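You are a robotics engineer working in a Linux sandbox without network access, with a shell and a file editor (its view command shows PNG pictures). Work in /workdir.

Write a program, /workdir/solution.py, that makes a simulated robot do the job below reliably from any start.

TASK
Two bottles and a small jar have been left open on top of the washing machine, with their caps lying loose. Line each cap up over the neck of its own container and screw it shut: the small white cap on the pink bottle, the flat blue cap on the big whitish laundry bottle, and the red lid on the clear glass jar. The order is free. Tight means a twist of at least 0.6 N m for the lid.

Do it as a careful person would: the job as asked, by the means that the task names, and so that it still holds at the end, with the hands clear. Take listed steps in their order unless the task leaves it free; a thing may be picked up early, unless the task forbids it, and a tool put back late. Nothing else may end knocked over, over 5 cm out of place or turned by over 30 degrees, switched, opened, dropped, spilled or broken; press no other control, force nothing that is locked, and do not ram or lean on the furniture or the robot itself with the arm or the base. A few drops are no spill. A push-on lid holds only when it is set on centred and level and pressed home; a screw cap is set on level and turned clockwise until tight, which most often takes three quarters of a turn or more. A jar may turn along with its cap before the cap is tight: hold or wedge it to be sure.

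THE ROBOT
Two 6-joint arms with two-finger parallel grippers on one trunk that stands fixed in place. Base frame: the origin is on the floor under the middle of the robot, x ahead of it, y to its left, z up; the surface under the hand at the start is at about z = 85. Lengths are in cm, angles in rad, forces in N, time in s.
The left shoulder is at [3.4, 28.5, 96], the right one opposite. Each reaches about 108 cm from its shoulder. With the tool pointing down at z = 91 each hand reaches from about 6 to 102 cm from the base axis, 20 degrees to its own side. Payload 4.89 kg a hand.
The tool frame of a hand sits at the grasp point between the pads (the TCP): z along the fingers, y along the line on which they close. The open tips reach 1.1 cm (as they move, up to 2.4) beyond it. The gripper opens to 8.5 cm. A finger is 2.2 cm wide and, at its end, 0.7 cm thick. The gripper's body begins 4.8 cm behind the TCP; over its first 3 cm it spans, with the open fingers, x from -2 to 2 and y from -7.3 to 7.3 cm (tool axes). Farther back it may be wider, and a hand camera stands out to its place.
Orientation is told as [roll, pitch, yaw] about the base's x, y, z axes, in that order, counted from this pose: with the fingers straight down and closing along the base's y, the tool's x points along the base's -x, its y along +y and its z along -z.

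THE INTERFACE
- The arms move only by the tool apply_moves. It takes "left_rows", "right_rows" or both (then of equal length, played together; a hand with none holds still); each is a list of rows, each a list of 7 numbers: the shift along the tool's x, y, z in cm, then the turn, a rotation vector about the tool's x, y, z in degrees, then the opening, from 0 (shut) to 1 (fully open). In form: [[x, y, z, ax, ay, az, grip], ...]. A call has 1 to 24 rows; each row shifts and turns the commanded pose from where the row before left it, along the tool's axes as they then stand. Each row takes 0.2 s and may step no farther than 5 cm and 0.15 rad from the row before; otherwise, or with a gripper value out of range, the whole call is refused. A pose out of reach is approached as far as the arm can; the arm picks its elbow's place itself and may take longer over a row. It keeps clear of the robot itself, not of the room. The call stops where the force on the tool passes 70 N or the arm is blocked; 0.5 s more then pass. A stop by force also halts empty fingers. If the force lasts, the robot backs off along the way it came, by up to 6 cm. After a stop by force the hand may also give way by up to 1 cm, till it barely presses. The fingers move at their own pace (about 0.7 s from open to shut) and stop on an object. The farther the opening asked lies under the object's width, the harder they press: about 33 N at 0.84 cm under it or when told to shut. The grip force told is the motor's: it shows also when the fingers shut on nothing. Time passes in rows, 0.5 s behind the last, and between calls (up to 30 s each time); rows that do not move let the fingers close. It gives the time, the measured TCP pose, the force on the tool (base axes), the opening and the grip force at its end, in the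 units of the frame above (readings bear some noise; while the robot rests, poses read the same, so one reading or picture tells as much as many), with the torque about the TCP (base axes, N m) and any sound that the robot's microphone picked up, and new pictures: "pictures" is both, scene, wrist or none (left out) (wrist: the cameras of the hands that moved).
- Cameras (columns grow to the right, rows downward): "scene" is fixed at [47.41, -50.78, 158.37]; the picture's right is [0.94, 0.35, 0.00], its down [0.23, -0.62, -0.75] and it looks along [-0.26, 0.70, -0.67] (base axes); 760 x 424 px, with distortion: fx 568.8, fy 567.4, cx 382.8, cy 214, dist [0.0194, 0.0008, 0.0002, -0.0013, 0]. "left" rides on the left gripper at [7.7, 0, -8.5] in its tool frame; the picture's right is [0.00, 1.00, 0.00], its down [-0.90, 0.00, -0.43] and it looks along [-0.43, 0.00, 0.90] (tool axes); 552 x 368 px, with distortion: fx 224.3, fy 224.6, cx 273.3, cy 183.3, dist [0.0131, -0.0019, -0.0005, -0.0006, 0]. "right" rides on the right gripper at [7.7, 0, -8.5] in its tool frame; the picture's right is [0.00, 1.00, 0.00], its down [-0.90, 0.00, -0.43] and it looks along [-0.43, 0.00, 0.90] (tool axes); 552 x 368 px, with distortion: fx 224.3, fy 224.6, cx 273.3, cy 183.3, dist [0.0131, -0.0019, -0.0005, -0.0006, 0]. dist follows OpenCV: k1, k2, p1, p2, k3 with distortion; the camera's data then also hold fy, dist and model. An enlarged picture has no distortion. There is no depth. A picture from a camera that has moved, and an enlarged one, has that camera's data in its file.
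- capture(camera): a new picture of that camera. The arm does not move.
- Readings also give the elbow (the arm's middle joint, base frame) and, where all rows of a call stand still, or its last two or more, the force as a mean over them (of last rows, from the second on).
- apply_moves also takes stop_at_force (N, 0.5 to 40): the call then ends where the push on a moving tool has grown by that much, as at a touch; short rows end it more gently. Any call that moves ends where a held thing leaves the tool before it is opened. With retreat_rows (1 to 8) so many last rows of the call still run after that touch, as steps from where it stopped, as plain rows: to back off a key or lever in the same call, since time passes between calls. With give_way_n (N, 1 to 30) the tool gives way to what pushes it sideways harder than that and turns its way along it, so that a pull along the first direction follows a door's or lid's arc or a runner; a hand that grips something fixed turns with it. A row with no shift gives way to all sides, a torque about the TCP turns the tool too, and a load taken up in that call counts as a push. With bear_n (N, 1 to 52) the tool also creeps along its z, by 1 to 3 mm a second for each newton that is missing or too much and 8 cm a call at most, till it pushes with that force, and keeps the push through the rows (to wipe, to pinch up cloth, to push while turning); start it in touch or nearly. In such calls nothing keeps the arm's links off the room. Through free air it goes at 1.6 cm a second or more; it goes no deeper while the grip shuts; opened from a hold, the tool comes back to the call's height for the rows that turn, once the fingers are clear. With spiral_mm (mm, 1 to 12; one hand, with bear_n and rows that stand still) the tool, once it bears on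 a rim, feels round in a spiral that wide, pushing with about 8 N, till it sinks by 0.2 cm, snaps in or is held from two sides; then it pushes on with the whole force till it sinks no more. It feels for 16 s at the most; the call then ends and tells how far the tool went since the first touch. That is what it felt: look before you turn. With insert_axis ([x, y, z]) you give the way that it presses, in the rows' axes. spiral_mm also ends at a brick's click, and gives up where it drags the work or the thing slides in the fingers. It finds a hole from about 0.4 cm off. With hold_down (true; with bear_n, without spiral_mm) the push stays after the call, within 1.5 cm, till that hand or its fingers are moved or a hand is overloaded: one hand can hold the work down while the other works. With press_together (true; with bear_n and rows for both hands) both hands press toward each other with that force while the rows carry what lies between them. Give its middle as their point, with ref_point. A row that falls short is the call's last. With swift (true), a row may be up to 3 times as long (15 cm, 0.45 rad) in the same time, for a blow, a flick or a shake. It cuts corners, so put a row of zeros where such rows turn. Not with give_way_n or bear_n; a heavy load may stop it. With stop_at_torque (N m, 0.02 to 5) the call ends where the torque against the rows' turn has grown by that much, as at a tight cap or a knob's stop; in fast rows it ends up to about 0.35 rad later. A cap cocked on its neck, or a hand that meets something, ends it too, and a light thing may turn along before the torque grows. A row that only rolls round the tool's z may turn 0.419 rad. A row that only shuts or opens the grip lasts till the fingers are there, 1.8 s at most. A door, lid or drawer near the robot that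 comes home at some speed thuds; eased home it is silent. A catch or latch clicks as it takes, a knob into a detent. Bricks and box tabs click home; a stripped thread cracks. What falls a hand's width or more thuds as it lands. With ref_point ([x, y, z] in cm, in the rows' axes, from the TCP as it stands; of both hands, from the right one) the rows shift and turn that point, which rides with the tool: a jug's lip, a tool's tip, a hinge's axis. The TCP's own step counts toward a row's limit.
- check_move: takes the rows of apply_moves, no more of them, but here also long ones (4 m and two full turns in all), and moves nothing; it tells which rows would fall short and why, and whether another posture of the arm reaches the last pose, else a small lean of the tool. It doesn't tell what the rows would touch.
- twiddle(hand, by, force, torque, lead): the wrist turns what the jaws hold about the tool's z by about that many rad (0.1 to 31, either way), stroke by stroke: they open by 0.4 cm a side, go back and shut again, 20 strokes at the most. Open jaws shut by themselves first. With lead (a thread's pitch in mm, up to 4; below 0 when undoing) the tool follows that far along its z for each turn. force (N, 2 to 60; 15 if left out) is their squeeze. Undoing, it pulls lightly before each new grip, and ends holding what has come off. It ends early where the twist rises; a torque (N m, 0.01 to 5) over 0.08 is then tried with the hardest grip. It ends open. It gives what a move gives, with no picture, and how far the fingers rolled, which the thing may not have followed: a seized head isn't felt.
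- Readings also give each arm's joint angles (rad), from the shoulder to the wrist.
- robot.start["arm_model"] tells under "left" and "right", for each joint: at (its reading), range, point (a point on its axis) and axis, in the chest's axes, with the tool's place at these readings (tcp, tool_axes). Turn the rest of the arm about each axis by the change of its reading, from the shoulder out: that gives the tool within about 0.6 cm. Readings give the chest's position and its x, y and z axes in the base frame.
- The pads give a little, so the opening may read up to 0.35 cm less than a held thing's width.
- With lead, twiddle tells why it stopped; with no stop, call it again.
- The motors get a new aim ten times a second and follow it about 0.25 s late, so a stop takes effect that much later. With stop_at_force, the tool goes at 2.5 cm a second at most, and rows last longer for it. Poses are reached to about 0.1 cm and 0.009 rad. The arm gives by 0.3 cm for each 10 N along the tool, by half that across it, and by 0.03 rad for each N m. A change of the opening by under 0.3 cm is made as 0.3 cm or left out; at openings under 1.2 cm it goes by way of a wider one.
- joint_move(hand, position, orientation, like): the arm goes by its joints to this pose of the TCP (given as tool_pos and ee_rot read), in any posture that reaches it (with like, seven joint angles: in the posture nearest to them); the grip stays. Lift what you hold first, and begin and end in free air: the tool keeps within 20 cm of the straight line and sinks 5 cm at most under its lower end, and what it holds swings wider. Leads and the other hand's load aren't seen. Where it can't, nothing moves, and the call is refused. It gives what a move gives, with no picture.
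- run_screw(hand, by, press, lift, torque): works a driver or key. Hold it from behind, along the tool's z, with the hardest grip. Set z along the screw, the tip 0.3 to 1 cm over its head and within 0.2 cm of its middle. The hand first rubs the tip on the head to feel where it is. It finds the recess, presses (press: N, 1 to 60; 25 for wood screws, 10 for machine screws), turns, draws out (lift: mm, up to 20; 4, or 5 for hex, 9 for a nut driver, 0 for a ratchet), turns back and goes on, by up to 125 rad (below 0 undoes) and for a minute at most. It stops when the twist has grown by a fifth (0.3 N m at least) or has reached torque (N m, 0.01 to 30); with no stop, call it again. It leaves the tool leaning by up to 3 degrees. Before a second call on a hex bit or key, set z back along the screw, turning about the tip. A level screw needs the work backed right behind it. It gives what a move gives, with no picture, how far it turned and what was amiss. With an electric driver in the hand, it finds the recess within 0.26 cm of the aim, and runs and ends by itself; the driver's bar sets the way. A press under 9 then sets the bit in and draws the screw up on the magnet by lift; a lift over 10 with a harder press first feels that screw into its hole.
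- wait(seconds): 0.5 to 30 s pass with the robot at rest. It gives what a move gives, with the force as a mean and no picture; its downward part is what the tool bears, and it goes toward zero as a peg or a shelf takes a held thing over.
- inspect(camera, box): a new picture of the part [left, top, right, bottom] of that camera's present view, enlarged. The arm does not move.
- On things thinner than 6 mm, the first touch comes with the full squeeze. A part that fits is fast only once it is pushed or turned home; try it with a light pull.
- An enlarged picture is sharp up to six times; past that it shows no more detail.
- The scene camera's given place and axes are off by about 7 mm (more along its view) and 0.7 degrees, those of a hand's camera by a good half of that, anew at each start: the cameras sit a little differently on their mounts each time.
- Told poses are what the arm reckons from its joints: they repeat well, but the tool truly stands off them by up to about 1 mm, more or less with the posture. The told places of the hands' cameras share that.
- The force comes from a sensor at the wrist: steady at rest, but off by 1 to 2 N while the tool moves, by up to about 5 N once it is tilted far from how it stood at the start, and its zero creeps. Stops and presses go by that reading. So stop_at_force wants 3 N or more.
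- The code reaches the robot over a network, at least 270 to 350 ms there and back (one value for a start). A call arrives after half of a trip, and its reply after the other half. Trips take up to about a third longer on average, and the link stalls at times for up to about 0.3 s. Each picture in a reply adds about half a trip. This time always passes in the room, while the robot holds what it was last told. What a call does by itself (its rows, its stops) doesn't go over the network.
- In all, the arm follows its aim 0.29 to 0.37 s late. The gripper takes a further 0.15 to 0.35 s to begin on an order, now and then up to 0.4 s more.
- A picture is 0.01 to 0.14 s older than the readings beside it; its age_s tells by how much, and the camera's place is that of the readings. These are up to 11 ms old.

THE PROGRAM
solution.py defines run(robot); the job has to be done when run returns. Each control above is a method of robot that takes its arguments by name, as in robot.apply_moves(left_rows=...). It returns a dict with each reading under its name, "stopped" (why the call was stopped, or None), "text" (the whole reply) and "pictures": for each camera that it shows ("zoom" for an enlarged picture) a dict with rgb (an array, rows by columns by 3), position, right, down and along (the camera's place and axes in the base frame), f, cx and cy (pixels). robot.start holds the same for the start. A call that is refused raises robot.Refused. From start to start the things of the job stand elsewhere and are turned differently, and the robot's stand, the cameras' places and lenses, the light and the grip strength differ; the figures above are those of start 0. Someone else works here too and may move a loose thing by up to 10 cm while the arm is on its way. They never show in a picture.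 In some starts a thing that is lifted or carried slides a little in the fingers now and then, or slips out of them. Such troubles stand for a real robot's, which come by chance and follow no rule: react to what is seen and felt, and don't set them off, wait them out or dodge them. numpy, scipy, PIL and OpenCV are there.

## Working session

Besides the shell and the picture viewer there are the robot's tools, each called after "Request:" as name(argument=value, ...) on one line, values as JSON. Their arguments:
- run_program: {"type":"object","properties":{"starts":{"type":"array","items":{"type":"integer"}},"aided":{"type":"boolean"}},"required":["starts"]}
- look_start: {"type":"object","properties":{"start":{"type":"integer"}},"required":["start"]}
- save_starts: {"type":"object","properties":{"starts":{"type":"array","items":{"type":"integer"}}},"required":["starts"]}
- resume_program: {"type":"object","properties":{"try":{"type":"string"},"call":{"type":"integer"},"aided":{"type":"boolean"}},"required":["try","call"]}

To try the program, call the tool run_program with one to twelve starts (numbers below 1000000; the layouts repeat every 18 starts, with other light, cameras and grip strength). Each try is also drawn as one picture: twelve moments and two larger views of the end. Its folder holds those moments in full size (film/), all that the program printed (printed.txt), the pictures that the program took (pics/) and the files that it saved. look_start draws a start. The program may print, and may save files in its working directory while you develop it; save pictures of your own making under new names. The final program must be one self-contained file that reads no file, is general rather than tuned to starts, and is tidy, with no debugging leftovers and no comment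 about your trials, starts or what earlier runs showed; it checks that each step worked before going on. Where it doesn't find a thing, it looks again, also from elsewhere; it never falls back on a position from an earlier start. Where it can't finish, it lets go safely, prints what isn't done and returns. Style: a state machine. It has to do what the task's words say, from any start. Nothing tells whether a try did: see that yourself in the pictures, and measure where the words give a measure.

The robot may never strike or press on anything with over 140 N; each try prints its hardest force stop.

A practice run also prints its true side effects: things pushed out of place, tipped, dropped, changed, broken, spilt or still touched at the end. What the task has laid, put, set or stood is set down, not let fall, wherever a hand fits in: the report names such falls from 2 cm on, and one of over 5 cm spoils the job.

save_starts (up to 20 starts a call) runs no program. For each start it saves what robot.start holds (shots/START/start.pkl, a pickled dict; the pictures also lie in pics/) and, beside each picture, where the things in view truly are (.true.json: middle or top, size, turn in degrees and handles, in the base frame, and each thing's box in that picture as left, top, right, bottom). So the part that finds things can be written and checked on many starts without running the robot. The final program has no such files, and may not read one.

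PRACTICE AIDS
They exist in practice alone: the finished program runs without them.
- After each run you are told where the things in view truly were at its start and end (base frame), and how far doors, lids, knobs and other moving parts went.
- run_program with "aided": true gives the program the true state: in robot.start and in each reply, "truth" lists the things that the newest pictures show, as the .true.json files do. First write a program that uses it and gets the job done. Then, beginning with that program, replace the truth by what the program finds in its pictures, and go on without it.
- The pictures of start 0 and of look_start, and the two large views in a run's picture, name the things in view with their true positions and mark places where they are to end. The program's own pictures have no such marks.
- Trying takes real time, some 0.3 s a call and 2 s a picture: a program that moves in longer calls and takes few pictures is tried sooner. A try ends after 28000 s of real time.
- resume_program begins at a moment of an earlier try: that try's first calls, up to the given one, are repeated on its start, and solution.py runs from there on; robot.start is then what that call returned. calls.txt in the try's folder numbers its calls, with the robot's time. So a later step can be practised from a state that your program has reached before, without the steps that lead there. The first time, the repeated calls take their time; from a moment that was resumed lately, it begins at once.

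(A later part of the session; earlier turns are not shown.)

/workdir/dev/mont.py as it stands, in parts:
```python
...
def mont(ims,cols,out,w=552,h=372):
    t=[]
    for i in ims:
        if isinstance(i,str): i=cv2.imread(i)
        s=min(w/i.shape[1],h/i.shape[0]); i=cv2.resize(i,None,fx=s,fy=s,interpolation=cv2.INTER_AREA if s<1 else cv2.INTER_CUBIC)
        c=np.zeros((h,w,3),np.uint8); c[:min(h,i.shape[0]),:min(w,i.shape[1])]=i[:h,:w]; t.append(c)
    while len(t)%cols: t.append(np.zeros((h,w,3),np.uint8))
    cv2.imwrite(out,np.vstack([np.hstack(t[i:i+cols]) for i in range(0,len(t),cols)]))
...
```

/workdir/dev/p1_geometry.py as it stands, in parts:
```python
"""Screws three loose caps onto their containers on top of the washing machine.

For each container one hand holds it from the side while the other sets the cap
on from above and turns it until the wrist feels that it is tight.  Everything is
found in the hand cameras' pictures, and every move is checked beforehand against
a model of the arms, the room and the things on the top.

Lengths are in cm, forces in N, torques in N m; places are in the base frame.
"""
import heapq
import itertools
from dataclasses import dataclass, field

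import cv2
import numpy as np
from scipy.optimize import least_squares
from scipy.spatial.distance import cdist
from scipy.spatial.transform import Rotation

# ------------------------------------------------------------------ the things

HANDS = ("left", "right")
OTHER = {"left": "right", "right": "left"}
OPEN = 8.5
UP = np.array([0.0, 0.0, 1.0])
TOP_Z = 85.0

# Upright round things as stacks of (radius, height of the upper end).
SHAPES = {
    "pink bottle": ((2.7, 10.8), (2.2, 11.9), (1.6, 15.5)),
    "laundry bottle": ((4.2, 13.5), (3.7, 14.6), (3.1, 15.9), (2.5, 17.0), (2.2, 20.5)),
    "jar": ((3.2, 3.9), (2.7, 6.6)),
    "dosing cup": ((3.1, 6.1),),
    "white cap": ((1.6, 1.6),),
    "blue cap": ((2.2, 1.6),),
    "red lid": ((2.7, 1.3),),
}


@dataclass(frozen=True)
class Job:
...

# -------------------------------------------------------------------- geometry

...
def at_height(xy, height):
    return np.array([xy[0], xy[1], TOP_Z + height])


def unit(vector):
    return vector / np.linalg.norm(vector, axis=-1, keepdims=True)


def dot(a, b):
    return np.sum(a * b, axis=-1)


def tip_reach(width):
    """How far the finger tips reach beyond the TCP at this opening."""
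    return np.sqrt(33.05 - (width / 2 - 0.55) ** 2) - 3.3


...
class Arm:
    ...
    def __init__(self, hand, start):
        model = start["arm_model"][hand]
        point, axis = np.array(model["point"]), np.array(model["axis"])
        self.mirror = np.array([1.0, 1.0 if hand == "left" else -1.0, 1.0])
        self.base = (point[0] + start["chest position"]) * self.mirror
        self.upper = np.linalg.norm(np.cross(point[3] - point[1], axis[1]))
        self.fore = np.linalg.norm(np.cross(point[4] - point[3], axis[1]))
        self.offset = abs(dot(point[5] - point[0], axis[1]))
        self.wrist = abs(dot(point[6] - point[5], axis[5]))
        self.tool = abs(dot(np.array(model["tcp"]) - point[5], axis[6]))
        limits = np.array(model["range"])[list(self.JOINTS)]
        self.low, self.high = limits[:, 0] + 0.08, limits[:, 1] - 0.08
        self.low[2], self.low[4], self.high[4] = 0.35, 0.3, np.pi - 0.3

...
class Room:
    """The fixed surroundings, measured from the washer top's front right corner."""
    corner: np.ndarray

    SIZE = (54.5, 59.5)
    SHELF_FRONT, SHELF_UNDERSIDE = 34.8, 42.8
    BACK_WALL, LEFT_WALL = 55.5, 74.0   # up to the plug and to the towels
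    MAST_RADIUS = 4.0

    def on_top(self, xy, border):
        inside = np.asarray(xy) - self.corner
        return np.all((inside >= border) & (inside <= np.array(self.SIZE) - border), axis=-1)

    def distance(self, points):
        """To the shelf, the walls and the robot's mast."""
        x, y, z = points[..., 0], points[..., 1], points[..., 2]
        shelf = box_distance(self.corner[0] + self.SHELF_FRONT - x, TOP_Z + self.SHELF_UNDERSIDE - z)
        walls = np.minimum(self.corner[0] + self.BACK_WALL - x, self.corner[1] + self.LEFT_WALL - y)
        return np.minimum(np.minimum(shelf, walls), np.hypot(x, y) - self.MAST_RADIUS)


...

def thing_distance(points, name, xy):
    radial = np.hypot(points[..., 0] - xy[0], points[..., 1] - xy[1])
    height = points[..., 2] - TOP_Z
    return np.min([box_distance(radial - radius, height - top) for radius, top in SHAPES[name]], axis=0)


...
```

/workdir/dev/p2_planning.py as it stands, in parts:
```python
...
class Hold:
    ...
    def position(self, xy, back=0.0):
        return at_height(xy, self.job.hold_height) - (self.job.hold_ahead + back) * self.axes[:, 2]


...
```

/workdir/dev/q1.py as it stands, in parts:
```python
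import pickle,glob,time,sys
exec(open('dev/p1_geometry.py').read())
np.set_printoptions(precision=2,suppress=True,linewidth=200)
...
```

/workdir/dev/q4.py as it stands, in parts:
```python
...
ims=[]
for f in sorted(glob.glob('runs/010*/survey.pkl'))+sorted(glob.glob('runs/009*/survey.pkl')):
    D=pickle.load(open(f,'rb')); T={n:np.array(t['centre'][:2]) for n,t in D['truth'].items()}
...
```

View /workdir/v/a.png

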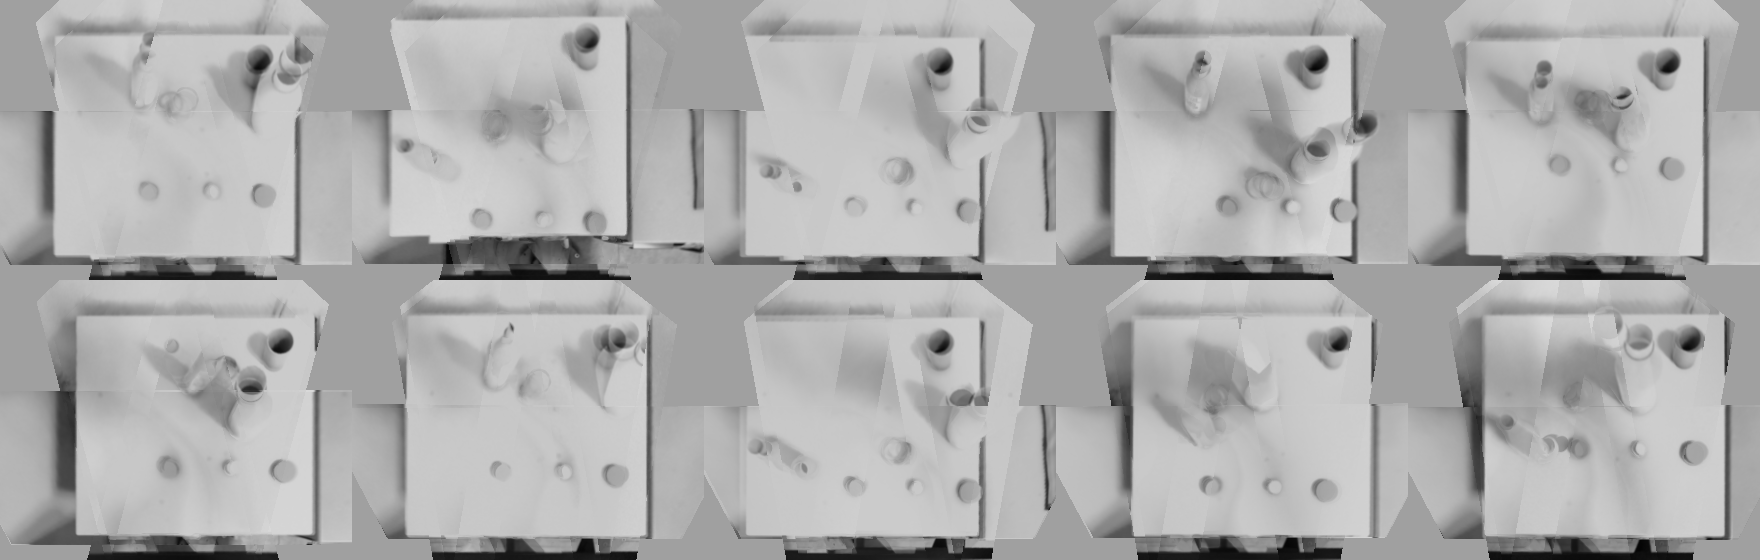

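```bash
cd /workdir && mkdir -p dev/old && cp dev/p?_*.py dev/old/ && python3 - <<'E'
src=open('dev/old/p1_geometry.py').read()
head='''"""Screws three loose caps onto their containers on top of the washing machine.

For each container one hand holds it from the side while the other sets the cap
on from above and turns it until the wrist feels that it is tight.  A thing that
stands too cramped for this is first moved aside, and is put back afterwards.
Everything is found in the hand cameras' pictures, and every move is checked
beforehand against a model of the arms, the room and the things on the top.

Lengths are in cm, forces in N, torques in N m; places are in the base frame.
"""
import functools
import heapq
import itertools
from dataclasses import dataclass, replace
from enum import Enum, auto

import cv2
import numpy as np
from scipy.optimize import least_squares
from scipy.spatial.distance import cdist
from scipy.spatial.transform import Rotation

# ------------------------------------------------------------------ the things

HANDS = ("left", "right")
OTHER = {"left": "right", "right": "left"}
OPEN = 8.5
UP = np.array([0.0, 0.0, 1.0])
TOP_Z = 85.0


@dataclass(frozen=True)
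class Mark:
    """How a thing shows from above."""
    circles: tuple   # level circles on it as (radius, height), the plainest first
    least: tuple     # bounds of the Lab colour inside the first, counted from white
    most: tuple

    @property
    def height(self):
        return self.circles[0][1]

    def raised(self, rise):
        return replace(self, circles=tuple((radius, height + rise) for radius, height in self.circles))


@dataclass(frozen=True)
class Thing:
    """An upright round thing."""
    name: str
    outline: tuple            # a stack of (radius, height of the upper end)
    mark: Mark
    hold_height: float = 0.0  # where holding pads cross its axis
    hold_ahead: float = 0.0   # how far beyond the holding hand's TCP that is
    hold_dips: tuple = ()     # degrees by which holding fingers may point down

    @property
    def radius(self):
        return self.outline[0][0]

    @property
    def height(self):
        return self.outline[-1][1]


@dataclass(frozen=True)
class Job:
    container: Thing
    cap: Thing
    rim: float   # height of the neck's rim


PINK_BOTTLE = Thing(
    "pink bottle", ((2.7, 10.8), (2.2, 11.9), (1.6, 15.5)),
    Mark(((1.21, 14.8), (1.57, 13.15)), (-100, 3, -20), (-10, 40, 10)), 7.8, 0.8, (20, 30, 40))
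LAUNDRY_BOTTLE = Thing(
    "laundry bottle", ((4.2, 13.5), (3.7, 14.6), (3.1, 15.9), (2.5, 17.0), (2.2, 20.5)),
    Mark(((1.81, 19.8), (2.17, 18.05)), (-100, -8, -18), (-10, 3, 8)), 11.2, -0.1, (10, 20, 30))
JAR = Thing(
    "jar", ((3.2, 3.9), (2.7, 6.6)),
    Mark(((2.71, 4.65), (2.39, 4.65)), (-55, -9, -12), (15, 6, 12)), 2.1, 0.9, (24, 30, 41, 65, 90))
WHITE_CAP = Thing(
    "white cap", ((1.6, 1.6),), Mark(((1.55, 1.55),), (-45, -4, -14), (25, 5, 10)), 1.35, 1.6, (60, 75))
BLUE_CAP = Thing(
    "blue cap", ((2.2, 1.6),), Mark(((2.15, 1.5),), (-60, -30, -50), (15, -2, -5)), 1.35, 1.45, (60, 75))
RED_LID = Thing(
    "red lid", ((2.7, 1.3),), Mark(((2.67, 1.3),), (-60, 6, 2), (15, 50, 50)), 1.25, 1.4, (60, 75))
DOSING_CUP = Thing("dosing cup", ((3.1, 6.1),), Mark(((2.9, 6.0),), (-100, -30, -50), (-8, -1, -5)))

JOBS = (Job(LAUNDRY_BOTTLE, BLUE_CAP, 19.8), Job(PINK_BOTTLE, WHITE_CAP, 14.8), Job(JAR, RED_LID, 6.0))

'''
rest=src[src.index('# -------------------------------------------------------------------- geometry'):]
rest=rest.replace('''def thing_distance(points, name, xy):''','''def thing_distance(points, thing, xy):''').replace('for radius, top in SHAPES[name]]','for radius, top in thing.outline]')
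rest=rest.replace("SHELF_FRONT, SHELF_UNDERSIDE = 34.8, 42.8","SHELF_FRONT, SHELF_UNDERSIDE = 33.8, 42.0")
rest=rest.replace('''def tip_reach(width):''','''def ring(count):
    """Level unit vectors all round."""
    angles = np.arange(count) * 2 * np.pi / count
    return np.stack([np.cos(angles), np.sin(angles), np.zeros(count)], axis=-1)


def apart(a, b):
    return np.linalg.norm(a - b, axis=-1)


def tip_reach(width):''')
rest+='''

def joined(*bodies):
    return np.vstack([centres for centres, _ in bodies]), np.hstack([radii for _, radii in bodies])
'''
open('dev/p1_geometry.py','w').write(head+rest)
E
cat > dev/p4_seeing.py <<'E'


# ---------------------------------------------------------------------- seeing

CELL = 0.25
GRID = np.stack(np.meshgrid(np.arange(14.0, 92.0, CELL), np.arange(-44.0, 58.0, CELL), indexing="ij"), axis=-1)
CLEAR_PART = 0.575   # the upper part of a hand's picture, which its fingers leave free


class Camera:
    """A pinhole camera, and its pose once the error of its mount is allowed for."""

    def __init__(self, picture):
        self.focal = np.array([picture["f"], picture.get("fy", picture["f"])])
        self.centre = np.array([picture["cx"], picture["cy"]])
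        self.size = np.array(picture["rgb"].shape[1::-1])
        self.told_position = np.array(picture["position"], float)
        self.told_axes = np.array([picture["right"], picture["down"], picture["along"]], float).T
        self.correct(np.zeros(6))

    def correct(self, error):
        self.position = self.told_position + self.told_axes @ error[:3]
        self.axes = self.told_axes @ Rotation.from_rotvec(error[3:]).as_matrix()

    def project(self, points):
        local = (points - self.position) @ self.axes
        return local[..., :2] / np.maximum(local[..., 2:], 1e-3) * self.focal + self.centre

    def cast(self, rays, height):
        """Where rays, given in the camera's axes, meet the level at this height."""
        rays = rays @ self.axes.T
        return self.position[:2] + rays[..., :2] * (TOP_Z + height - self.position[2]) / rays[..., 2:]


@dataclass
class Sighting:
    """A thing's first circle, as one picture shows it."""
    hand: str
    camera: Camera
    mark: Mark
    ray: np.ndarray    # from the camera to the circle's middle, in the camera's axes
    scale: float       # its size against the size expected
    cover: float       # the part of it that shows

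    @property
    def xy(self):
        return self.camera.cast(self.ray, self.mark.height)


class View(Camera):
    """A hand camera's picture with its edges."""

    def __init__(self, hand, picture, error):
        super().__init__(picture)
        self.correct(error)
        self.hand = hand
        rgb = picture["rgb"]
        if "dist" in picture:
            matrix = np.array([[self.focal[0], 0, self.centre[0]], [0, self.focal[1], self.centre[1]], [0, 0, 1]])
            maps = cv2.initUndistortRectifyMap(
                matrix, np.array(picture["dist"], float), None, matrix, rgb.shape[1::-1], cv2.CV_32FC1)
            rgb = cv2.remap(rgb, *maps, cv2.INTER_CUBIC, borderMode=cv2.BORDER_REPLICATE)
        self.lab = cv2.GaussianBlur(cv2.cvtColor(rgb.astype(np.float32) / 255, cv2.COLOR_RGB2Lab), (0, 0), 1.0)
        colours = self.lab.reshape(-1, 3)
        self.white = np.median(colours[colours[:, 0] >= np.median(colours[:, 0])], axis=0)
        self.edge_ends, self.edge_weights = self._edges()

    def _edges(self):
        """Bits of edge one pixel long: the rays to both ends, and how far each stands out of the grain."""
        tensor = np.sum((cv2.Scharr(self.lab, -1, 1, 0) + 1j * cv2.Scharr(self.lab, -1, 0, 1)) ** 2, axis=-1)
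        slope = np.sqrt(np.abs(tensor)).astype(np.float32) / 32
        normals = np.dstack([np.cos(np.angle(tensor) / 2), np.sin(np.angle(tensor) / 2)]).astype(np.float32)
        pixels = np.dstack(np.indices(slope.shape, dtype=np.float32)[::-1])
        before, after = (cv2.remap(slope, pixels + side * normals, None, cv2.INTER_LINEAR) for side in (-1, 1))
        grain = max(np.median(slope), 0.08)
        crest = (slope >= before) & (slope > after) & (slope > 2.5 * grain)
        crest[:2] = crest[-2:] = crest[:, :2] = crest[:, -2:] = False
        slope, before, after, normals = slope[crest], before[crest], after[crest], normals[crest]
        middles = pixels[crest] + normals * (0.5 * (before - after) / (before - 2 * slope + after))[:, None]
        halves = normals[:, ::-1] * (-0.5, 0.5)
        ends = (np.array([middles - halves, middles + halves]) - self.centre) / self.focal
        return np.pad(ends, ((0, 0), (0, 0), (0, 1)), constant_values=1.0), np.clip((slope / grain - 2) / 3, 0, 1)

    def edges_on(self, mark):
        """The edges laid on the level of each circle: places, normals, shares of the circle, its radius."""
        steep = unit(self.edge_ends[0] @ self.axes.T)[:, 2] < -0.3
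        parts = []
        for radius, height in mark.circles:
            first, second = self.cast(self.edge_ends[:, steep], height)
            shares = self.edge_weights[steep] * apart(first, second) / (2 * np.pi * radius)
            normals = unit(second - first)[:, ::-1] * (-1, 1)
            parts.append(((first + second) / 2, normals, shares, np.full(len(shares), radius)))
        return [np.concatenate(part) for part in zip(*parts)]

    @staticmethod
    def votes(edges, first_cell, cell, shape):
        """For each cell, the share of the circles whose edges point to it as their middle."""
        places, normals, shares, radii = edges
        middles = np.vstack([places + side * radii[:, None] * normals for side in (-1, 1)])
        cells = (middles - first_cell) / cell + 0.5
        return np.histogram2d(*cells.T, shape, [(0, shape[0]), (0, shape[1])], weights=np.tile(shares, 2))[0]

    def colours(self, points):
        """Lab colours, counted from white, at a 2-D array of points; NaN outside the picture."""
        pixels = self.project(points).astype(np.float32)
        return cv2.remap(self.lab, pixels, None, cv2.INTER_LINEAR, borderValue=(np.nan,) * 3) - self.white

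    def level_colours(self, height):
        return self.colours(np.dstack([GRID, np.full(GRID.shape[:2], TOP_Z + height)]))

    def likeness(self, mark):
        """How much each cell of GRID looks like the middle of this mark."""
        votes = self.votes(self.edges_on(mark), GRID[0, 0], CELL, GRID.shape[:2])
        circles = 2 * np.pi * (cv2.GaussianBlur(votes, (0, 0), 1.0) - cv2.GaussianBlur(votes, (0, 0), 4.0))
        colours = self.level_colours(mark.height)
        tinted = np.all((colours > mark.least) & (colours < mark.most), axis=-1)
        likeness = np.maximum(circles, 0) * cv2.blur(tinted.astype(float), (5, 5))
        return cv2.GaussianBlur(cv2.dilate(likeness, np.ones((3, 3))), (0, 0), 1.2)

    def fit(self, mark, guess, reach):
        """Fits the mark's circles to the edges, with their middle within reach of a guess."""
        edges = self.edges_on(mark)
        near = np.abs(apart(edges[0], guess) - edges[3]) < 1.5 * reach
        places, normals, shares, radii = edges = [part[near] for part in edges]
        cell = 0.05
        count = int(2 * reach / cell) + 1
        votes = cv2.GaussianBlur(self.votes(edges, guess - reach, cell, (count, count)), (0, 0), 2.0)
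        middle, scale = guess - reach + cell * np.array(np.unravel_index(votes.argmax(), votes.shape)), 1.0
        for tolerance in (0.2, 0.15, 0.1, 0.08, 0.06, 0.06):
            outward = unit(places - middle)
            misses = apart(places, middle) - scale * radii
            weights = shares * (np.abs(dot(outward, normals)) > 0.94) * np.maximum(1 - (misses / tolerance) ** 2, 0) ** 2
            terms = np.column_stack([outward, radii])
            step = np.linalg.solve(terms.T @ (terms * weights[:, None]) + 0.005 * np.eye(3), terms.T @ (weights * misses))
            middle, scale = middle + step[:2], scale + step[2]
        hits = shares * (weights > 0) * (radii == mark.circles[0][0])
        sectors = np.histogram(np.arctan2(outward[:, 1], outward[:, 0]), 36, (-np.pi, np.pi), weights=hits)[0]
        ray = (at_height(middle, mark.height) - self.position) @ self.axes
        return Sighting(self.hand, self, mark, ray, scale, np.minimum(1.3 * 36 * sectors, 1).mean())

    def find(self, mark, guess, reach):
        """A sighting of the whole mark near a guess, or None."""
        sighting = self.fit(mark, guess, reach)
        inside = at_height(sighting.xy, mark.height) + 0.55 * mark.circles[0][0] * ring(16)
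        colour = np.median(self.colours(inside[None])[0], axis=0)
        tinted = np.all((colour > mark.least) & (colour < mark.most))
        return sighting if tinted and sighting.cover > 0.55 and abs(sighting.scale - 1) < 0.08 else None


def likely_places(views, mark, count=2):
    """The places that look most like this mark in all the views together."""
    likeness, places = sum(view.likeness(mark) for view in views), []
    while len(places) < count and likeness.max() > 0.12:
        places.append(GRID[np.unravel_index(likeness.argmax(), likeness.shape)])
        likeness[apart(GRID, places[-1]) < 2.5] = 0
    return places


def find_room(views):
    """Finds the washer's top as a rectangle of known size with darker ground all round it."""
    steps = np.zeros((2, *GRID.shape[:2]))
    for view in views:
        lightness = view.level_colours(0.0)[..., 0]
        for axis in (0, 1):
            rise = np.roll(lightness, -2, axis) - np.roll(lightness, 2, axis)
            steps[axis] += np.nan_to_num(np.tanh(rise / 10))
    depth, width = np.round(np.array(Room.SIZE) / CELL).astype(int)
    along_y, along_x = np.cumsum(steps[0], axis=1), np.cumsum(steps[1], axis=0)
    ends, sides = along_y[:, width:] - along_y[:, :-width], along_x[depth:] - along_x[:-depth]
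    match = ends[:-depth] - ends[depth:] + sides[:, :-width] - sides[:, width:]
    return Room(GRID[np.unravel_index(match.argmax(), match.shape)])


class Eyes:
    """The two hand cameras."""

    def __init__(self, driver):
        self.driver = driver
        self.errors = {hand: np.zeros(6) for hand in HANDS}
        self.cameras = {hand: Camera(driver.reading["pictures"][hand]) for hand in HANDS}
        self.mounts = {}
        for hand, camera in self.cameras.items():
            axes = driver.axes(hand)
            self.mounts[hand] = (camera.position - driver.position(hand)) @ axes, axes.T @ camera.axes

    def camera(self, hand):
        """A hand's camera where it stands now."""
        camera, (position, axes) = self.cameras[hand], self.mounts[hand]
        camera.told_position = self.driver.position(hand) + self.driver.axes(hand) @ position
        camera.told_axes = self.driver.axes(hand) @ axes
        camera.correct(self.errors[hand])
        return camera

    def faces(self, hand, point, farthest):
        """Whether a point is well inside the picture and is seen from above."""
        camera = self.camera(hand)
        across, down = camera.project(point) / camera.size
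        distance = apart(point, camera.position)
        in_picture = 0.07 < across < 0.93 and 0.05 < down < (0.75 if abs(across - 0.5) < 0.1 else CLEAR_PART)
        return in_picture and distance < farthest and camera.position[2] - point[2] > 0.55 * distance

    def overview(self, hand):
        picture = self.driver.robot.capture(camera=hand)["pictures"][hand]
        clear = picture["rgb"][:int(CLEAR_PART * len(picture["rgb"]))]
        return View(hand, {**picture, "rgb": clear}, self.errors[hand])

    def close_up(self, hand, point, span=4.5):
        """An enlarged view of what lies within span of a point."""
        camera = self.camera(hand)
        depth = max(dot(point - camera.position, camera.axes[:, 2]), 1.0)
        half = np.clip(camera.focal[0] * span / depth, 31, camera.size[1] / 2)
        middle = np.clip(camera.project(point), half, camera.size - half)
        box = [int(edge) for edge in (*(middle - half), *(middle + half))]
        return View(hand, self.driver.robot.inspect(camera=hand, box=box)["pictures"]["zoom"], self.errors[hand])

    def find(self, hand, mark, guess, reach=1.5):
        return self.close_up(hand, at_height(guess, mark.height)).find(mark, guess, reach)

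    def calibrate(self, groups):
        """Sets the mounts' errors so that the sightings in each group, all of one thing, agree."""
        def misses(errors):
            rows = [errors / np.tile([0.3, 0.3, 0.3, 0.005, 0.005, 0.005], 2)]
            self.errors = dict(zip(HANDS, errors.reshape(2, 6)))
            for group in groups:
                for sighting in group:
                    sighting.camera.correct(self.errors[sighting.hand])
                places = np.array([sighting.xy for sighting in group])
                rows.append((places - places.mean(axis=0)).ravel() / 0.04)
                for sighting, xy in zip(group, places):
                    distance = apart(at_height(xy, sighting.mark.height), sighting.camera.position)
                    scale = sighting.scale * distance / np.linalg.norm(sighting.ray)
                    rows.append([(scale - 1) * sighting.mark.circles[0][0] / 0.03])
            return np.concatenate(rows)

        misses(least_squares(misses, np.zeros(12), loss="soft_l1", x_scale="jac").x)
E
cat > dev/q5.py <<'E'
import pickle,glob,time
exec(open('dev/p1_geometry.py').read()+open('dev/p4_seeing.py').read())
np.set_printoptions(precision=2,suppress=True,linewidth=200)
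TH={t.name:t for j in JOBS for t in (j.container,j.cap)}; TH['dosing cup']=DOSING_CUP
for f in sorted(glob.glob('runs/010*/survey.pkl')):
    D=pickle.load(open(f,'rb')); T={n:np.array(t['centre'][:2]) for n,t in D['truth'].items()}
    off=T['towel']-[61.5,58.3]; T['dosing cup']=np.array([70,-8])+off
    t=time.time()
    V=[View(s['hand'],{**s['pic'],'rgb':s['pic']['rgb'][:212]},np.zeros(6)) for s in D['shots'] if len(s['tag'])==2]
    print(f[5:16],'room',[find_room(V[:k]).corner-off-[26,-18] for k in (1,2,3,6)],[[round(float(apart(p,T[n])),1) for p in likely_places(V,th.mark)] for n,th in TH.items()])
    G={n:[] for n in TH}; miss=[]
    for s in D['shots']:
        if 'name' in s:
            v=View(s['hand'],s['pic'],np.zeros(6)); g=v.find(TH[s['name']].mark,T[s['name']],1.5)
            if g: G[s['name']].append(g)
            else: g=v.fit(TH[s['name']].mark,T[s['name']],1.5); miss.append((s['hand'][0],s['tag'],round(float(g.cover),2),round(float(g.scale),2)))
    e=Eyes.__new__(Eyes); e.calibrate([g for g in G.values() if len(g)>1])
    print('  ',e.errors['left'][:3],e.errors['right'][:3],'err mm',np.concatenate([10*(np.mean([s.xy for s in g],0)-T[n]) for n,g in G.items() if g]),'sd',np.array([10*np.std([s.xy for s in g],0).max() for g in G.values() if g]),'%.1fs'%(time.time()-t)); print('  ',miss)
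E
python3 dev/q5.py
```

```text
010_start10 room [array([0. , 0.5]), array([-0.25,  0.25]), array([0.  , 0.25]), array([0. , 0.5])] [[0.3, 18.0], [0.3, 45.4], [1.0, 37.2], [0.0, 27.8], [0.5, 21.5], [0.3], [0.2, 7.0]]
   [-0.26  0.16  0.47] [-0.28 -0.29  0.54] err mm [0.05 0.2  1.04 1.72 2.33 0.94 0.52 1.16 1.11 1.1  0.45 1.52] sd [0.3  0.73 0.41 0.54 0.62 0.31] 2.2s
   [('l', 's2 zoom pink bottle', 0.11, 1.1), ('l', 's2 zoom laundry bottle', 0.59, 1.03), ('r', 's0 zoom pink bottle', 0.1, 1.01)]
010_start12 room [array([-0.5 , -0.75]), array([-0.5 , -0.25]), array([-0.25, -0.25]), array([-0.25,  0.  ])] [[0.1, 17.1], [0.3, 46.5], [0.3, 19.3], [0.1, 26.4], [0.1, 25.3], [0.1, 5.7], [0.2, 45.5]]
   [ 0.    0.12 -0.17] [-0.39 -0.08 -0.02] err mm [-0.01 -0.41  0.05 -0.89  0.35 -0.86  0.25 -0.56 -0.39 -0.79  0.42 -0.12] sd [0.21 0.26 0.16 0.27 0.28 0.26] 1.9s
   []
010_start15 room [array([0.25, 5.5 ]), array([0.  , 0.25]), array([0.  , 0.25]), array([0., 0.])] [[0.1, 23.0], [0.3, 36.8], [0.2, 33.8], [0.3, 10.0], [0.1, 21.4], [0.1, 19.5], [0.4, 14.5]]
   [-0.18 -0.01  0.29] [ 0.26  0.28 -0.46] err mm [-0.35 -0.28  0.44 -1.02  0.59 -1.59  0.41 -0.63  0.04 -0.71  0.21  0.15] sd [0.27 0.25 0.23 0.36 0.19 0.18] 1.9s
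   [('l', 's0 zoom pink bottle', 1.0, 1.0), ('r', 's2 zoom white cap', 0.84, 0.99)]
010_start17 room [array([0.5 , 0.25]), array([0.25, 0.25]), array([0.25, 0.25]), array([0., 0.])] [[0.3, 15.3], [0.2, 37.1], [0.1, 3.6], [0.2, 12.6], [0.3, 7.4], [0.4, 24.8], [0.4, 17.1]]
   [ 0.04 -0.28  0.47] [0.37 0.03 0.21] err mm [ 0.86 -0.34  0.87 -1.16  0.19 -1.08  0.97 -0.79  0.94 -0.78  1.25 -0.42] sd [0.34 0.49 0.72 0.33 0.43 0.33] 1.8s
   [('l', 's2 zoom pink bottle', 0.48, 1.03)]
010_start2/ room [array([-0.75, -0.5 ]), array([-0.5 , -0.25]), array([-0.5 , -0.25]), array([ 0.  , -0.25])] [[0.4, 5.2], [0.5, 33.1], [0.6, 10.9], [0.3, 12.9], [0.5, 15.7], [0.0, 31.8], [0.2, 33.1]]
   [ 0.08  0.31 -0.36] [ 0.17 -0.15  0.01] err mm [-0.72 -0.58 -0.04 -1.51 -0.49 -1.75  0.28  2.15 -0.85 -1.21 -0.57 -0.06] sd [0.17 0.19 0.23 6.65 0.16 0.19] 1.9s
   [('r', 's1 zoom pink bottle', 0.55, 0.96)]
010_start8/ room [array([0.5, 0. ]), array([0.5 , 0.25]), array([0.25, 0.25]), array([0.25, 0.25])] [[0.4, 8.3], [0.1, 36.2], [0.2, 34.7], [0.1, 22.2], [0.1, 22.3], [0.6, 27.2], [0.4, 37.7]]
   [-0.38 -0.02 -0.08] [ 0.1  -0.18  0.12] err mm [0.91 0.76 0.73 0.56 0.74 0.99 1.82 2.38 0.67 0.84 1.04 1.34] sd [0.18 0.37 0.23 3.79 0.18 0.38] 1.8s
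   [('r', 's2 zoom jar', 0.31, 0.99)]
```

```bash
cd /workdir && cat > dev/q6.py <<'E'
import pickle,glob,time,sys
exec(open('dev/p1_geometry.py').read()+open('dev/p4_seeing.py').read())
sys.path.insert(0,'dev'); from mont import mont
np.set_printoptions(precision=2,suppress=True,linewidth=200)
TH={t.name:t for j in JOBS for t in (j.container,j.cap)}; TH['dosing cup']=DOSING_CUP
ims=[]
for f in sorted(glob.glob('runs/010*/survey.pkl')):
    D=pickle.load(open(f,'rb')); T={n:np.array(t['centre'][:2]) for n,t in D['truth'].items()}
    G={n:[] for n in TH}; A=[]
    for s in D['shots']:
        if 'name' in s:
            v=View(s['hand'],s['pic'],np.zeros(6)); g=v.find(TH[s['name']].mark,T[s['name']],1.5)
            if g: G[s['name']].append(g)
            A.append((s,v,g))
    e=Eyes.__new__(Eyes); e.calibrate([g for g in G.values() if len(g)>1])
    for s,v,g in A:
        n=s['name']; m=TH[n].mark; v.correct(e.errors[s['hand']])
        if g is None or apart(g.xy,np.median([q.xy for q in G[n]],0))>0.13:
            q=g or v.fit(m,T[n],1.5)
            col=np.median(v.colours((at_height(q.xy,m.height)+0.55*m.circles[0][0]*ring(16))[None])[0],0)
            print(len(ims),f[5:16],s['hand'],s['tag'],g is not None,'%.2f %.2f'%(q.cover,q.scale),q.xy-T[n],col,v.white)
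            im=s['pic']['rgb'][...,::-1].copy()
            for p in v.project(at_height(q.xy,m.height)+m.circles[0][0]*q.scale*ring(24)): cv2.circle(im,(int(p[0]),int(p[1])),1,(0,0,255),-1)
            ims.append(im)
mont(ims,4,'v/a.png',414,279)
E
python3 dev/q6.py
```

```text
0 010_start10 left s0 zoom blue cap True 0.97 1.01 [0.05 0.06] [ -6.53 -14.57  -9.9 ] [99.88 -0.02  0.01]
1 010_start10 left s2 zoom pink bottle False 0.12 1.11 [-1.42 -1.21] [-63.62   1.26  -1.71] [97.5  -0.93 14.81]
2 010_start10 left s2 zoom laundry bottle False 0.57 1.01 [0.26 0.14] [nan nan nan] [99.46 -2.11  5.85]
3 010_start10 right s0 zoom pink bottle False 0.23 1.01 [-1.03 -1.2 ] [-63.36   1.59  -2.32] [84.84 -1.91 12.49]
4 010_start15 left s0 zoom pink bottle False 1.00 0.99 [ 0.06 -0.16] [-62.03   2.3   -1.71] [85.7   3.2  12.07]
5 010_start15 right s2 zoom white cap False 0.84 1.00 [ 0.01 -0.02] [-5.04  2.93 11.53] [99.52 -1.96  5.86]
6 010_start17 left s0 zoom pink bottle True 1.00 1.03 [ 0.02 -0.01] [-39.47  10.96  -4.83] [68.29  2.59 12.5 ]
7 010_start17 left s2 zoom pink bottle False 0.53 0.95 [0.01 0.01] [-52.33  12.87  -5.86] [80.75  3.34 15.8 ]
8 010_start2/ right s1 zoom pink bottle False 0.55 0.96 [-0.1 -0.2] [-51.37   9.17  -3.68] [79.62  4.32  8.55]
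9 010_start2/ right s2 zoom white cap True 0.63 1.00 [0.4 1.7] [-36.63  -0.15   1.91] [92.99  3.65  7.29]
10 010_start8/ right s0 zoom white cap True 0.60 0.99 [0.72 1.08] [-17.47   1.2    1.46] [94.49 -1.08  8.14]
11 010_start8/ right s2 zoom jar False 0.31 0.99 [0.12 0.06] [-56.29   0.89  -1.46] [81.44 -0.79  8.02]
```

View /workdir/v/a.png

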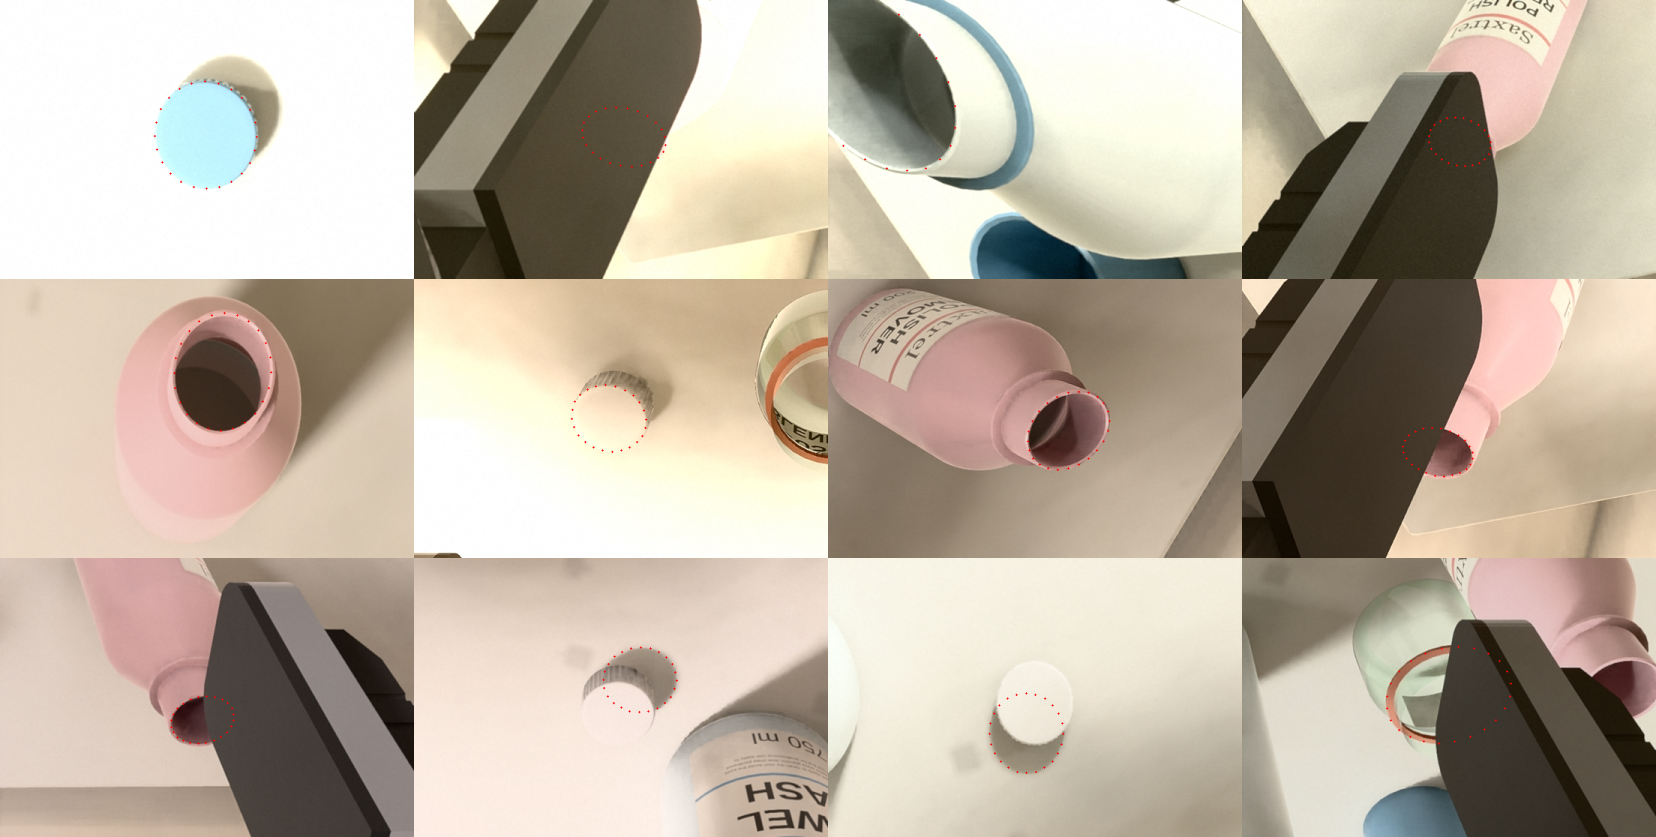

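```bash
cd /workdir && python3 - <<'E'
s=open('dev/p4_seeing.py').read()
a=s.index('    def edges_on(self, mark):'); b=s.index('    def colours(self, points):')
s=s[:a]+'''    def edges_on(self, mark):
        """The edges laid on each circle's level: places, outward normals, shares of the circle, its number.

        Edges may face either way on the first circle.  Of the others only the near half counts.
        """
        steep = unit(self.edge_ends[0] @ self.axes.T)[:, 2] < -0.3
        parts = []
        for number, (radius, height) in enumerate(mark.circles):
            first, second = self.cast(self.edge_ends[:, steep], height)
            shares = self.edge_weights[steep] * apart(first, second) / (2 * np.pi * radius)
            normals = unit(second - first)[:, ::-1] * (-1, 1)
            normals *= np.sign(dot(normals, self.position[:2] - first))[:, None]
            for side in (1,) if number else (1, -1):
                parts.append(((first + second) / 2, side * normals, shares, np.full(len(shares), number)))
        return [np.concatenate(part) for part in zip(*parts)]

    @staticmethod
    def votes(mark, edges, first_cell, cell, shape):
        """For each cell, the share of the circles whose edges point to it as their middle."""
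        places, normals, shares, numbers = edges
        cells = (places - mark.radii[numbers, None] * normals - first_cell) / cell + 0.5
        return np.histogram2d(*cells.T, shape, [(0, shape[0]), (0, shape[1])], weights=shares)[0]

'''+s[b:]
s=s.replace("votes = self.votes(self.edges_on(mark), GRID","votes = self.votes(mark, self.edges_on(mark), GRID")
a=s.index('    def fit(self, mark, guess, reach):'); b=s.index('def find_room')
s=s[:a]+'''    def fit(self, mark, guess, reach):
        """The best fit of the mark's circles to the edges, with their middle within reach of a guess."""
        edges = self.edges_on(mark)
        near = apart(edges[0], guess) < mark.radii.max() + 1.5 * reach
        edges = [part[near] for part in edges]
        offsets = np.arange(-reach, reach, 0.05)
        grid = guess + np.stack(np.meshgrid(offsets, offsets, indexing="ij"), axis=-1)
        votes = cv2.GaussianBlur(self.votes(mark, edges, grid[0, 0], 0.05, grid.shape[:2]), (0, 0), 2.0)
        fits = [self._refine(mark, edges, middle) for middle in itertools.islice(peaks(votes, grid, 0.35), 5)]
        return max(fits, key=lambda fit: fit[0])[1]

    def _refine(self, mark, edges, middle):
        """Draws the circles to the edges near them; gives a merit and the sighting."""
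        places, normals, shares, numbers = edges
        radii, scale = mark.radii[numbers], 1.0
        for tolerance in (0.2, 0.15, 0.1, 0.08, 0.06, 0.06):
            outward = unit(places - middle)
            misses = apart(places, middle) - scale * radii
            weights = shares * (dot(outward, normals) > 0.94) * np.maximum(1 - (misses / tolerance) ** 2, 0) ** 2
            terms = np.column_stack([outward, radii])
            stiffness = terms.T @ (terms * weights[:, None]) + 0.005 * np.eye(3)
            step = np.linalg.solve(stiffness, terms.T @ (weights * misses))
            middle, scale = middle + step[:2], scale + step[2]
        angles = np.arctan2(outward[:, 1], outward[:, 0])
        sectors = np.histogram2d(numbers, angles, (len(mark.circles), 36), [(0, len(mark.circles)), (-np.pi, np.pi)],
                                 weights=shares * (weights > 0))[0]
        covers = np.minimum(1.3 * 36 * sectors, 1).mean(axis=1)
        clutter = shares[(numbers == 0) & (misses < -0.2 * radii)].sum() / 2
        ray = (at_height(middle, mark.height) - self.position) @ self.axes
        merit = covers[0] + 0.6 * covers[1:].sum() - 0.3 * min(clutter, 1.0) - 2 * abs(scale - 1)
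        return merit, Sighting(self.hand, self, mark, ray, scale, covers[0])

    def find(self, mark, guess, reach):
        """A sighting of the whole mark near a guess, or None."""
        sighting = self.fit(mark, guess, reach)
        inside = at_height(sighting.xy, mark.height) + 0.55 * mark.radii[0] * ring(16)
        colour = np.median(self.colours(inside[None])[0], axis=0)
        tinted = np.all((colour > mark.least) & (colour < mark.most))
        return sighting if tinted and sighting.cover > 0.55 and abs(sighting.scale - 1) < 0.08 else None


def peaks(values, grid, spacing, least=-1.0):
    """The places of a map's peaks, the highest first."""
    values = values.copy()
    while values.max() > least:
        place = grid[np.unravel_index(values.argmax(), values.shape)]
        values[apart(grid, place) < spacing] = least
        yield place


def likely_places(views, mark):
    """The two places that look most like this mark in all the views together."""
    return list(itertools.islice(peaks(sum(view.likeness(mark) for view in views), GRID, 3.0, 0.12), 2))


'''+s[b:]
s=s.replace("sighting.mark.circles[0][0] / 0.03","sighting.mark.radii[0] / 0.03")
open('dev/p4_seeing.py','w').write(s)
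s=open('dev/p1_geometry.py').read()
s=s.replace('''    def raised(self, rise):''','''    @property
    def radii(self):
        return np.array([radius for radius, _ in self.circles])

    def raised(self, rise):''')
s=s.replace("(-100, 3, -20), (-10, 40, 10)","(-100, 0.5, -20), (-10, 40, 10)")
s=s.replace('''    "white cap", ((1.6, 1.6),), Mark(((1.55, 1.55),), (-45, -4, -14), (25, 5, 10)), 1.35, 1.6, (60, 75))''','''    "white cap", ((1.6, 1.6),),
    Mark(((1.55, 1.55), (1.6, 0.2)), (-45, -4, -14), (25, 6, 16)), 1.35, 1.6, (60, 75))''')
s=s.replace('''    "blue cap", ((2.2, 1.6),), Mark(((2.15, 1.5),), (-60, -30, -50), (15, -2, -5)), 1.35, 1.45, (60, 75))''','''    "blue cap", ((2.2, 1.6),),
    Mark(((2.15, 1.5), (2.22, 0.12)), (-60, -30, -50), (15, -2, -5)), 1.35, 1.45, (60, 75))''')
s=s.replace('''    "red lid", ((2.7, 1.3),), Mark(((2.67, 1.3),), (-60, 6, 2), (15, 50, 50)), 1.25, 1.4, (60, 75))''','''    "red lid", ((2.7, 1.3),),
    Mark(((2.67, 1.3), (2.73, 0.12)), (-60, 6, 2), (15, 50, 50)), 1.25, 1.4, (60, 75))''')
open('dev/p1_geometry.py','w').write(s)
E
sed -i 's/T\[s\[.name.\]\],1.5)/T[s["name"]],2.5)/g' dev/q5.py; python3 dev/q5.py
```

```text
010_start10 room [array([0. , 0.5]), array([-0.25,  0.25]), array([0.  , 0.25]), array([0. , 0.5])] [[0.3, 18.0], [0.3, 45.2], [29.4, 1.0], [0.0, 3.7], [0.5, 21.5], [0.0, 29.5], [0.2, 7.0]]
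   [-0.29  0.13  0.42] [-0.28 -0.28  0.48] err mm [ 0.27 -0.2   1.05  1.7   2.41  0.94  0.47  1.14  1.48  0.97  0.38  1.23] sd [0.22 0.71 0.38 0.48 0.62 0.43] 3.2s
   [('l', 's2 zoom pink bottle', 0.12, 1.0), ('l', 's2 zoom laundry bottle', 0.57, 1.04), ('r', 's0 zoom pink bottle', 0.23, 1.03)]
010_start12 room [array([-0.5 , -0.75]), array([-0.5 , -0.25]), array([-0.25, -0.25]), array([-0.25,  0.  ])] [[0.1, 17.1], [0.3, 47.2], [0.3, 19.3], [0.1, 26.4], [0.1, 17.5], [0.1, 5.7], [0.2, 45.5]]
   [-0.03  0.14 -0.21] [-0.41 -0.1  -0.07] err mm [ 0.08 -0.59 -0.05 -0.68  0.46 -0.56  0.2  -0.57 -0.2  -0.64  0.31 -0.25] sd [0.27 0.26 0.23 0.25 0.29 0.24] 2.9s
   []
010_start15 room [array([0.25, 5.5 ]), array([0.  , 0.25]), array([0.  , 0.25]), array([0., 0.])] [[0.1, 9.9], [0.3, 37.0], [0.2, 20.4], [0.3, 10.9], [0.2, 9.5], [0.2, 19.6], [0.4, 14.5]]
   [-0.14  0.02  0.25] [ 0.28  0.26 -0.48] err mm [-0.4  -0.45  0.41 -0.84  0.62 -1.59  0.22 -0.44  0.04 -0.7  -0.01  0.1 ] sd [0.26 0.17 0.24 0.33 0.18 0.21] 3.0s
   []
010_start17 room [array([0.5 , 0.25]), array([0.25, 0.25]), array([0.25, 0.25]), array([0., 0.])] [[0.3, 15.3], [0.2, 37.9], [0.1, 31.2], [0.2, 7.8], [0.3, 7.6], [0.2, 24.8], [0.4, 17.1]]
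   [ 0.03 -0.31  0.44] [0.33 0.   0.17] err mm [ 0.71 -0.55  0.91 -1.1   0.27 -1.14  0.89 -0.89  0.89 -0.87  1.15 -0.53] sd [0.33 0.52 0.88 0.3  0.42 0.33] 2.8s
   [('l', 's2 zoom pink bottle', 0.52, 0.98)]
010_start2/ room [array([-0.75, -0.5 ]), array([-0.5 , -0.25]), array([-0.5 , -0.25]), array([ 0.  , -0.25])] [[0.4, 5.2], [0.5, 33.4], [0.6, 10.9], [0.3, 5.6], [0.5, 15.7], [0.0, 28.0], [0.2, 33.1]]
   [ 0.12  0.25 -0.53] [ 0.18 -0.17 -0.16] err mm [-0.2  -0.9  -0.01 -1.16  0.13 -0.89 -0.44 -1.09 -0.22 -1.04 -0.29 -0.89] sd [0.25 0.17 0.28 0.14 0.14 0.15] 3.1s
   [('r', 's1 zoom pink bottle', 0.55, 0.96)]
010_start8/ room [array([0.5, 0. ]), array([0.5 , 0.25]), array([0.25, 0.25]), array([0.25, 0.25])] [[0.4, 8.3], [0.1, 36.7], [0.2, 8.8], [0.1, 21.8], [0.4, 10.8], [0.6, 27.0], [0.4, 37.7]]
   [-0.37 -0.03 -0.14] [ 0.13 -0.25  0.1 ] err mm [0.99 0.46 0.87 0.6  1.08 0.98 0.73 0.55 0.98 0.65 0.98 1.  ] sd [0.16 0.38 0.25 0.16 0.21 0.28] 2.9s
   [('r', 's2 zoom jar', 0.31, 0.99)]
```

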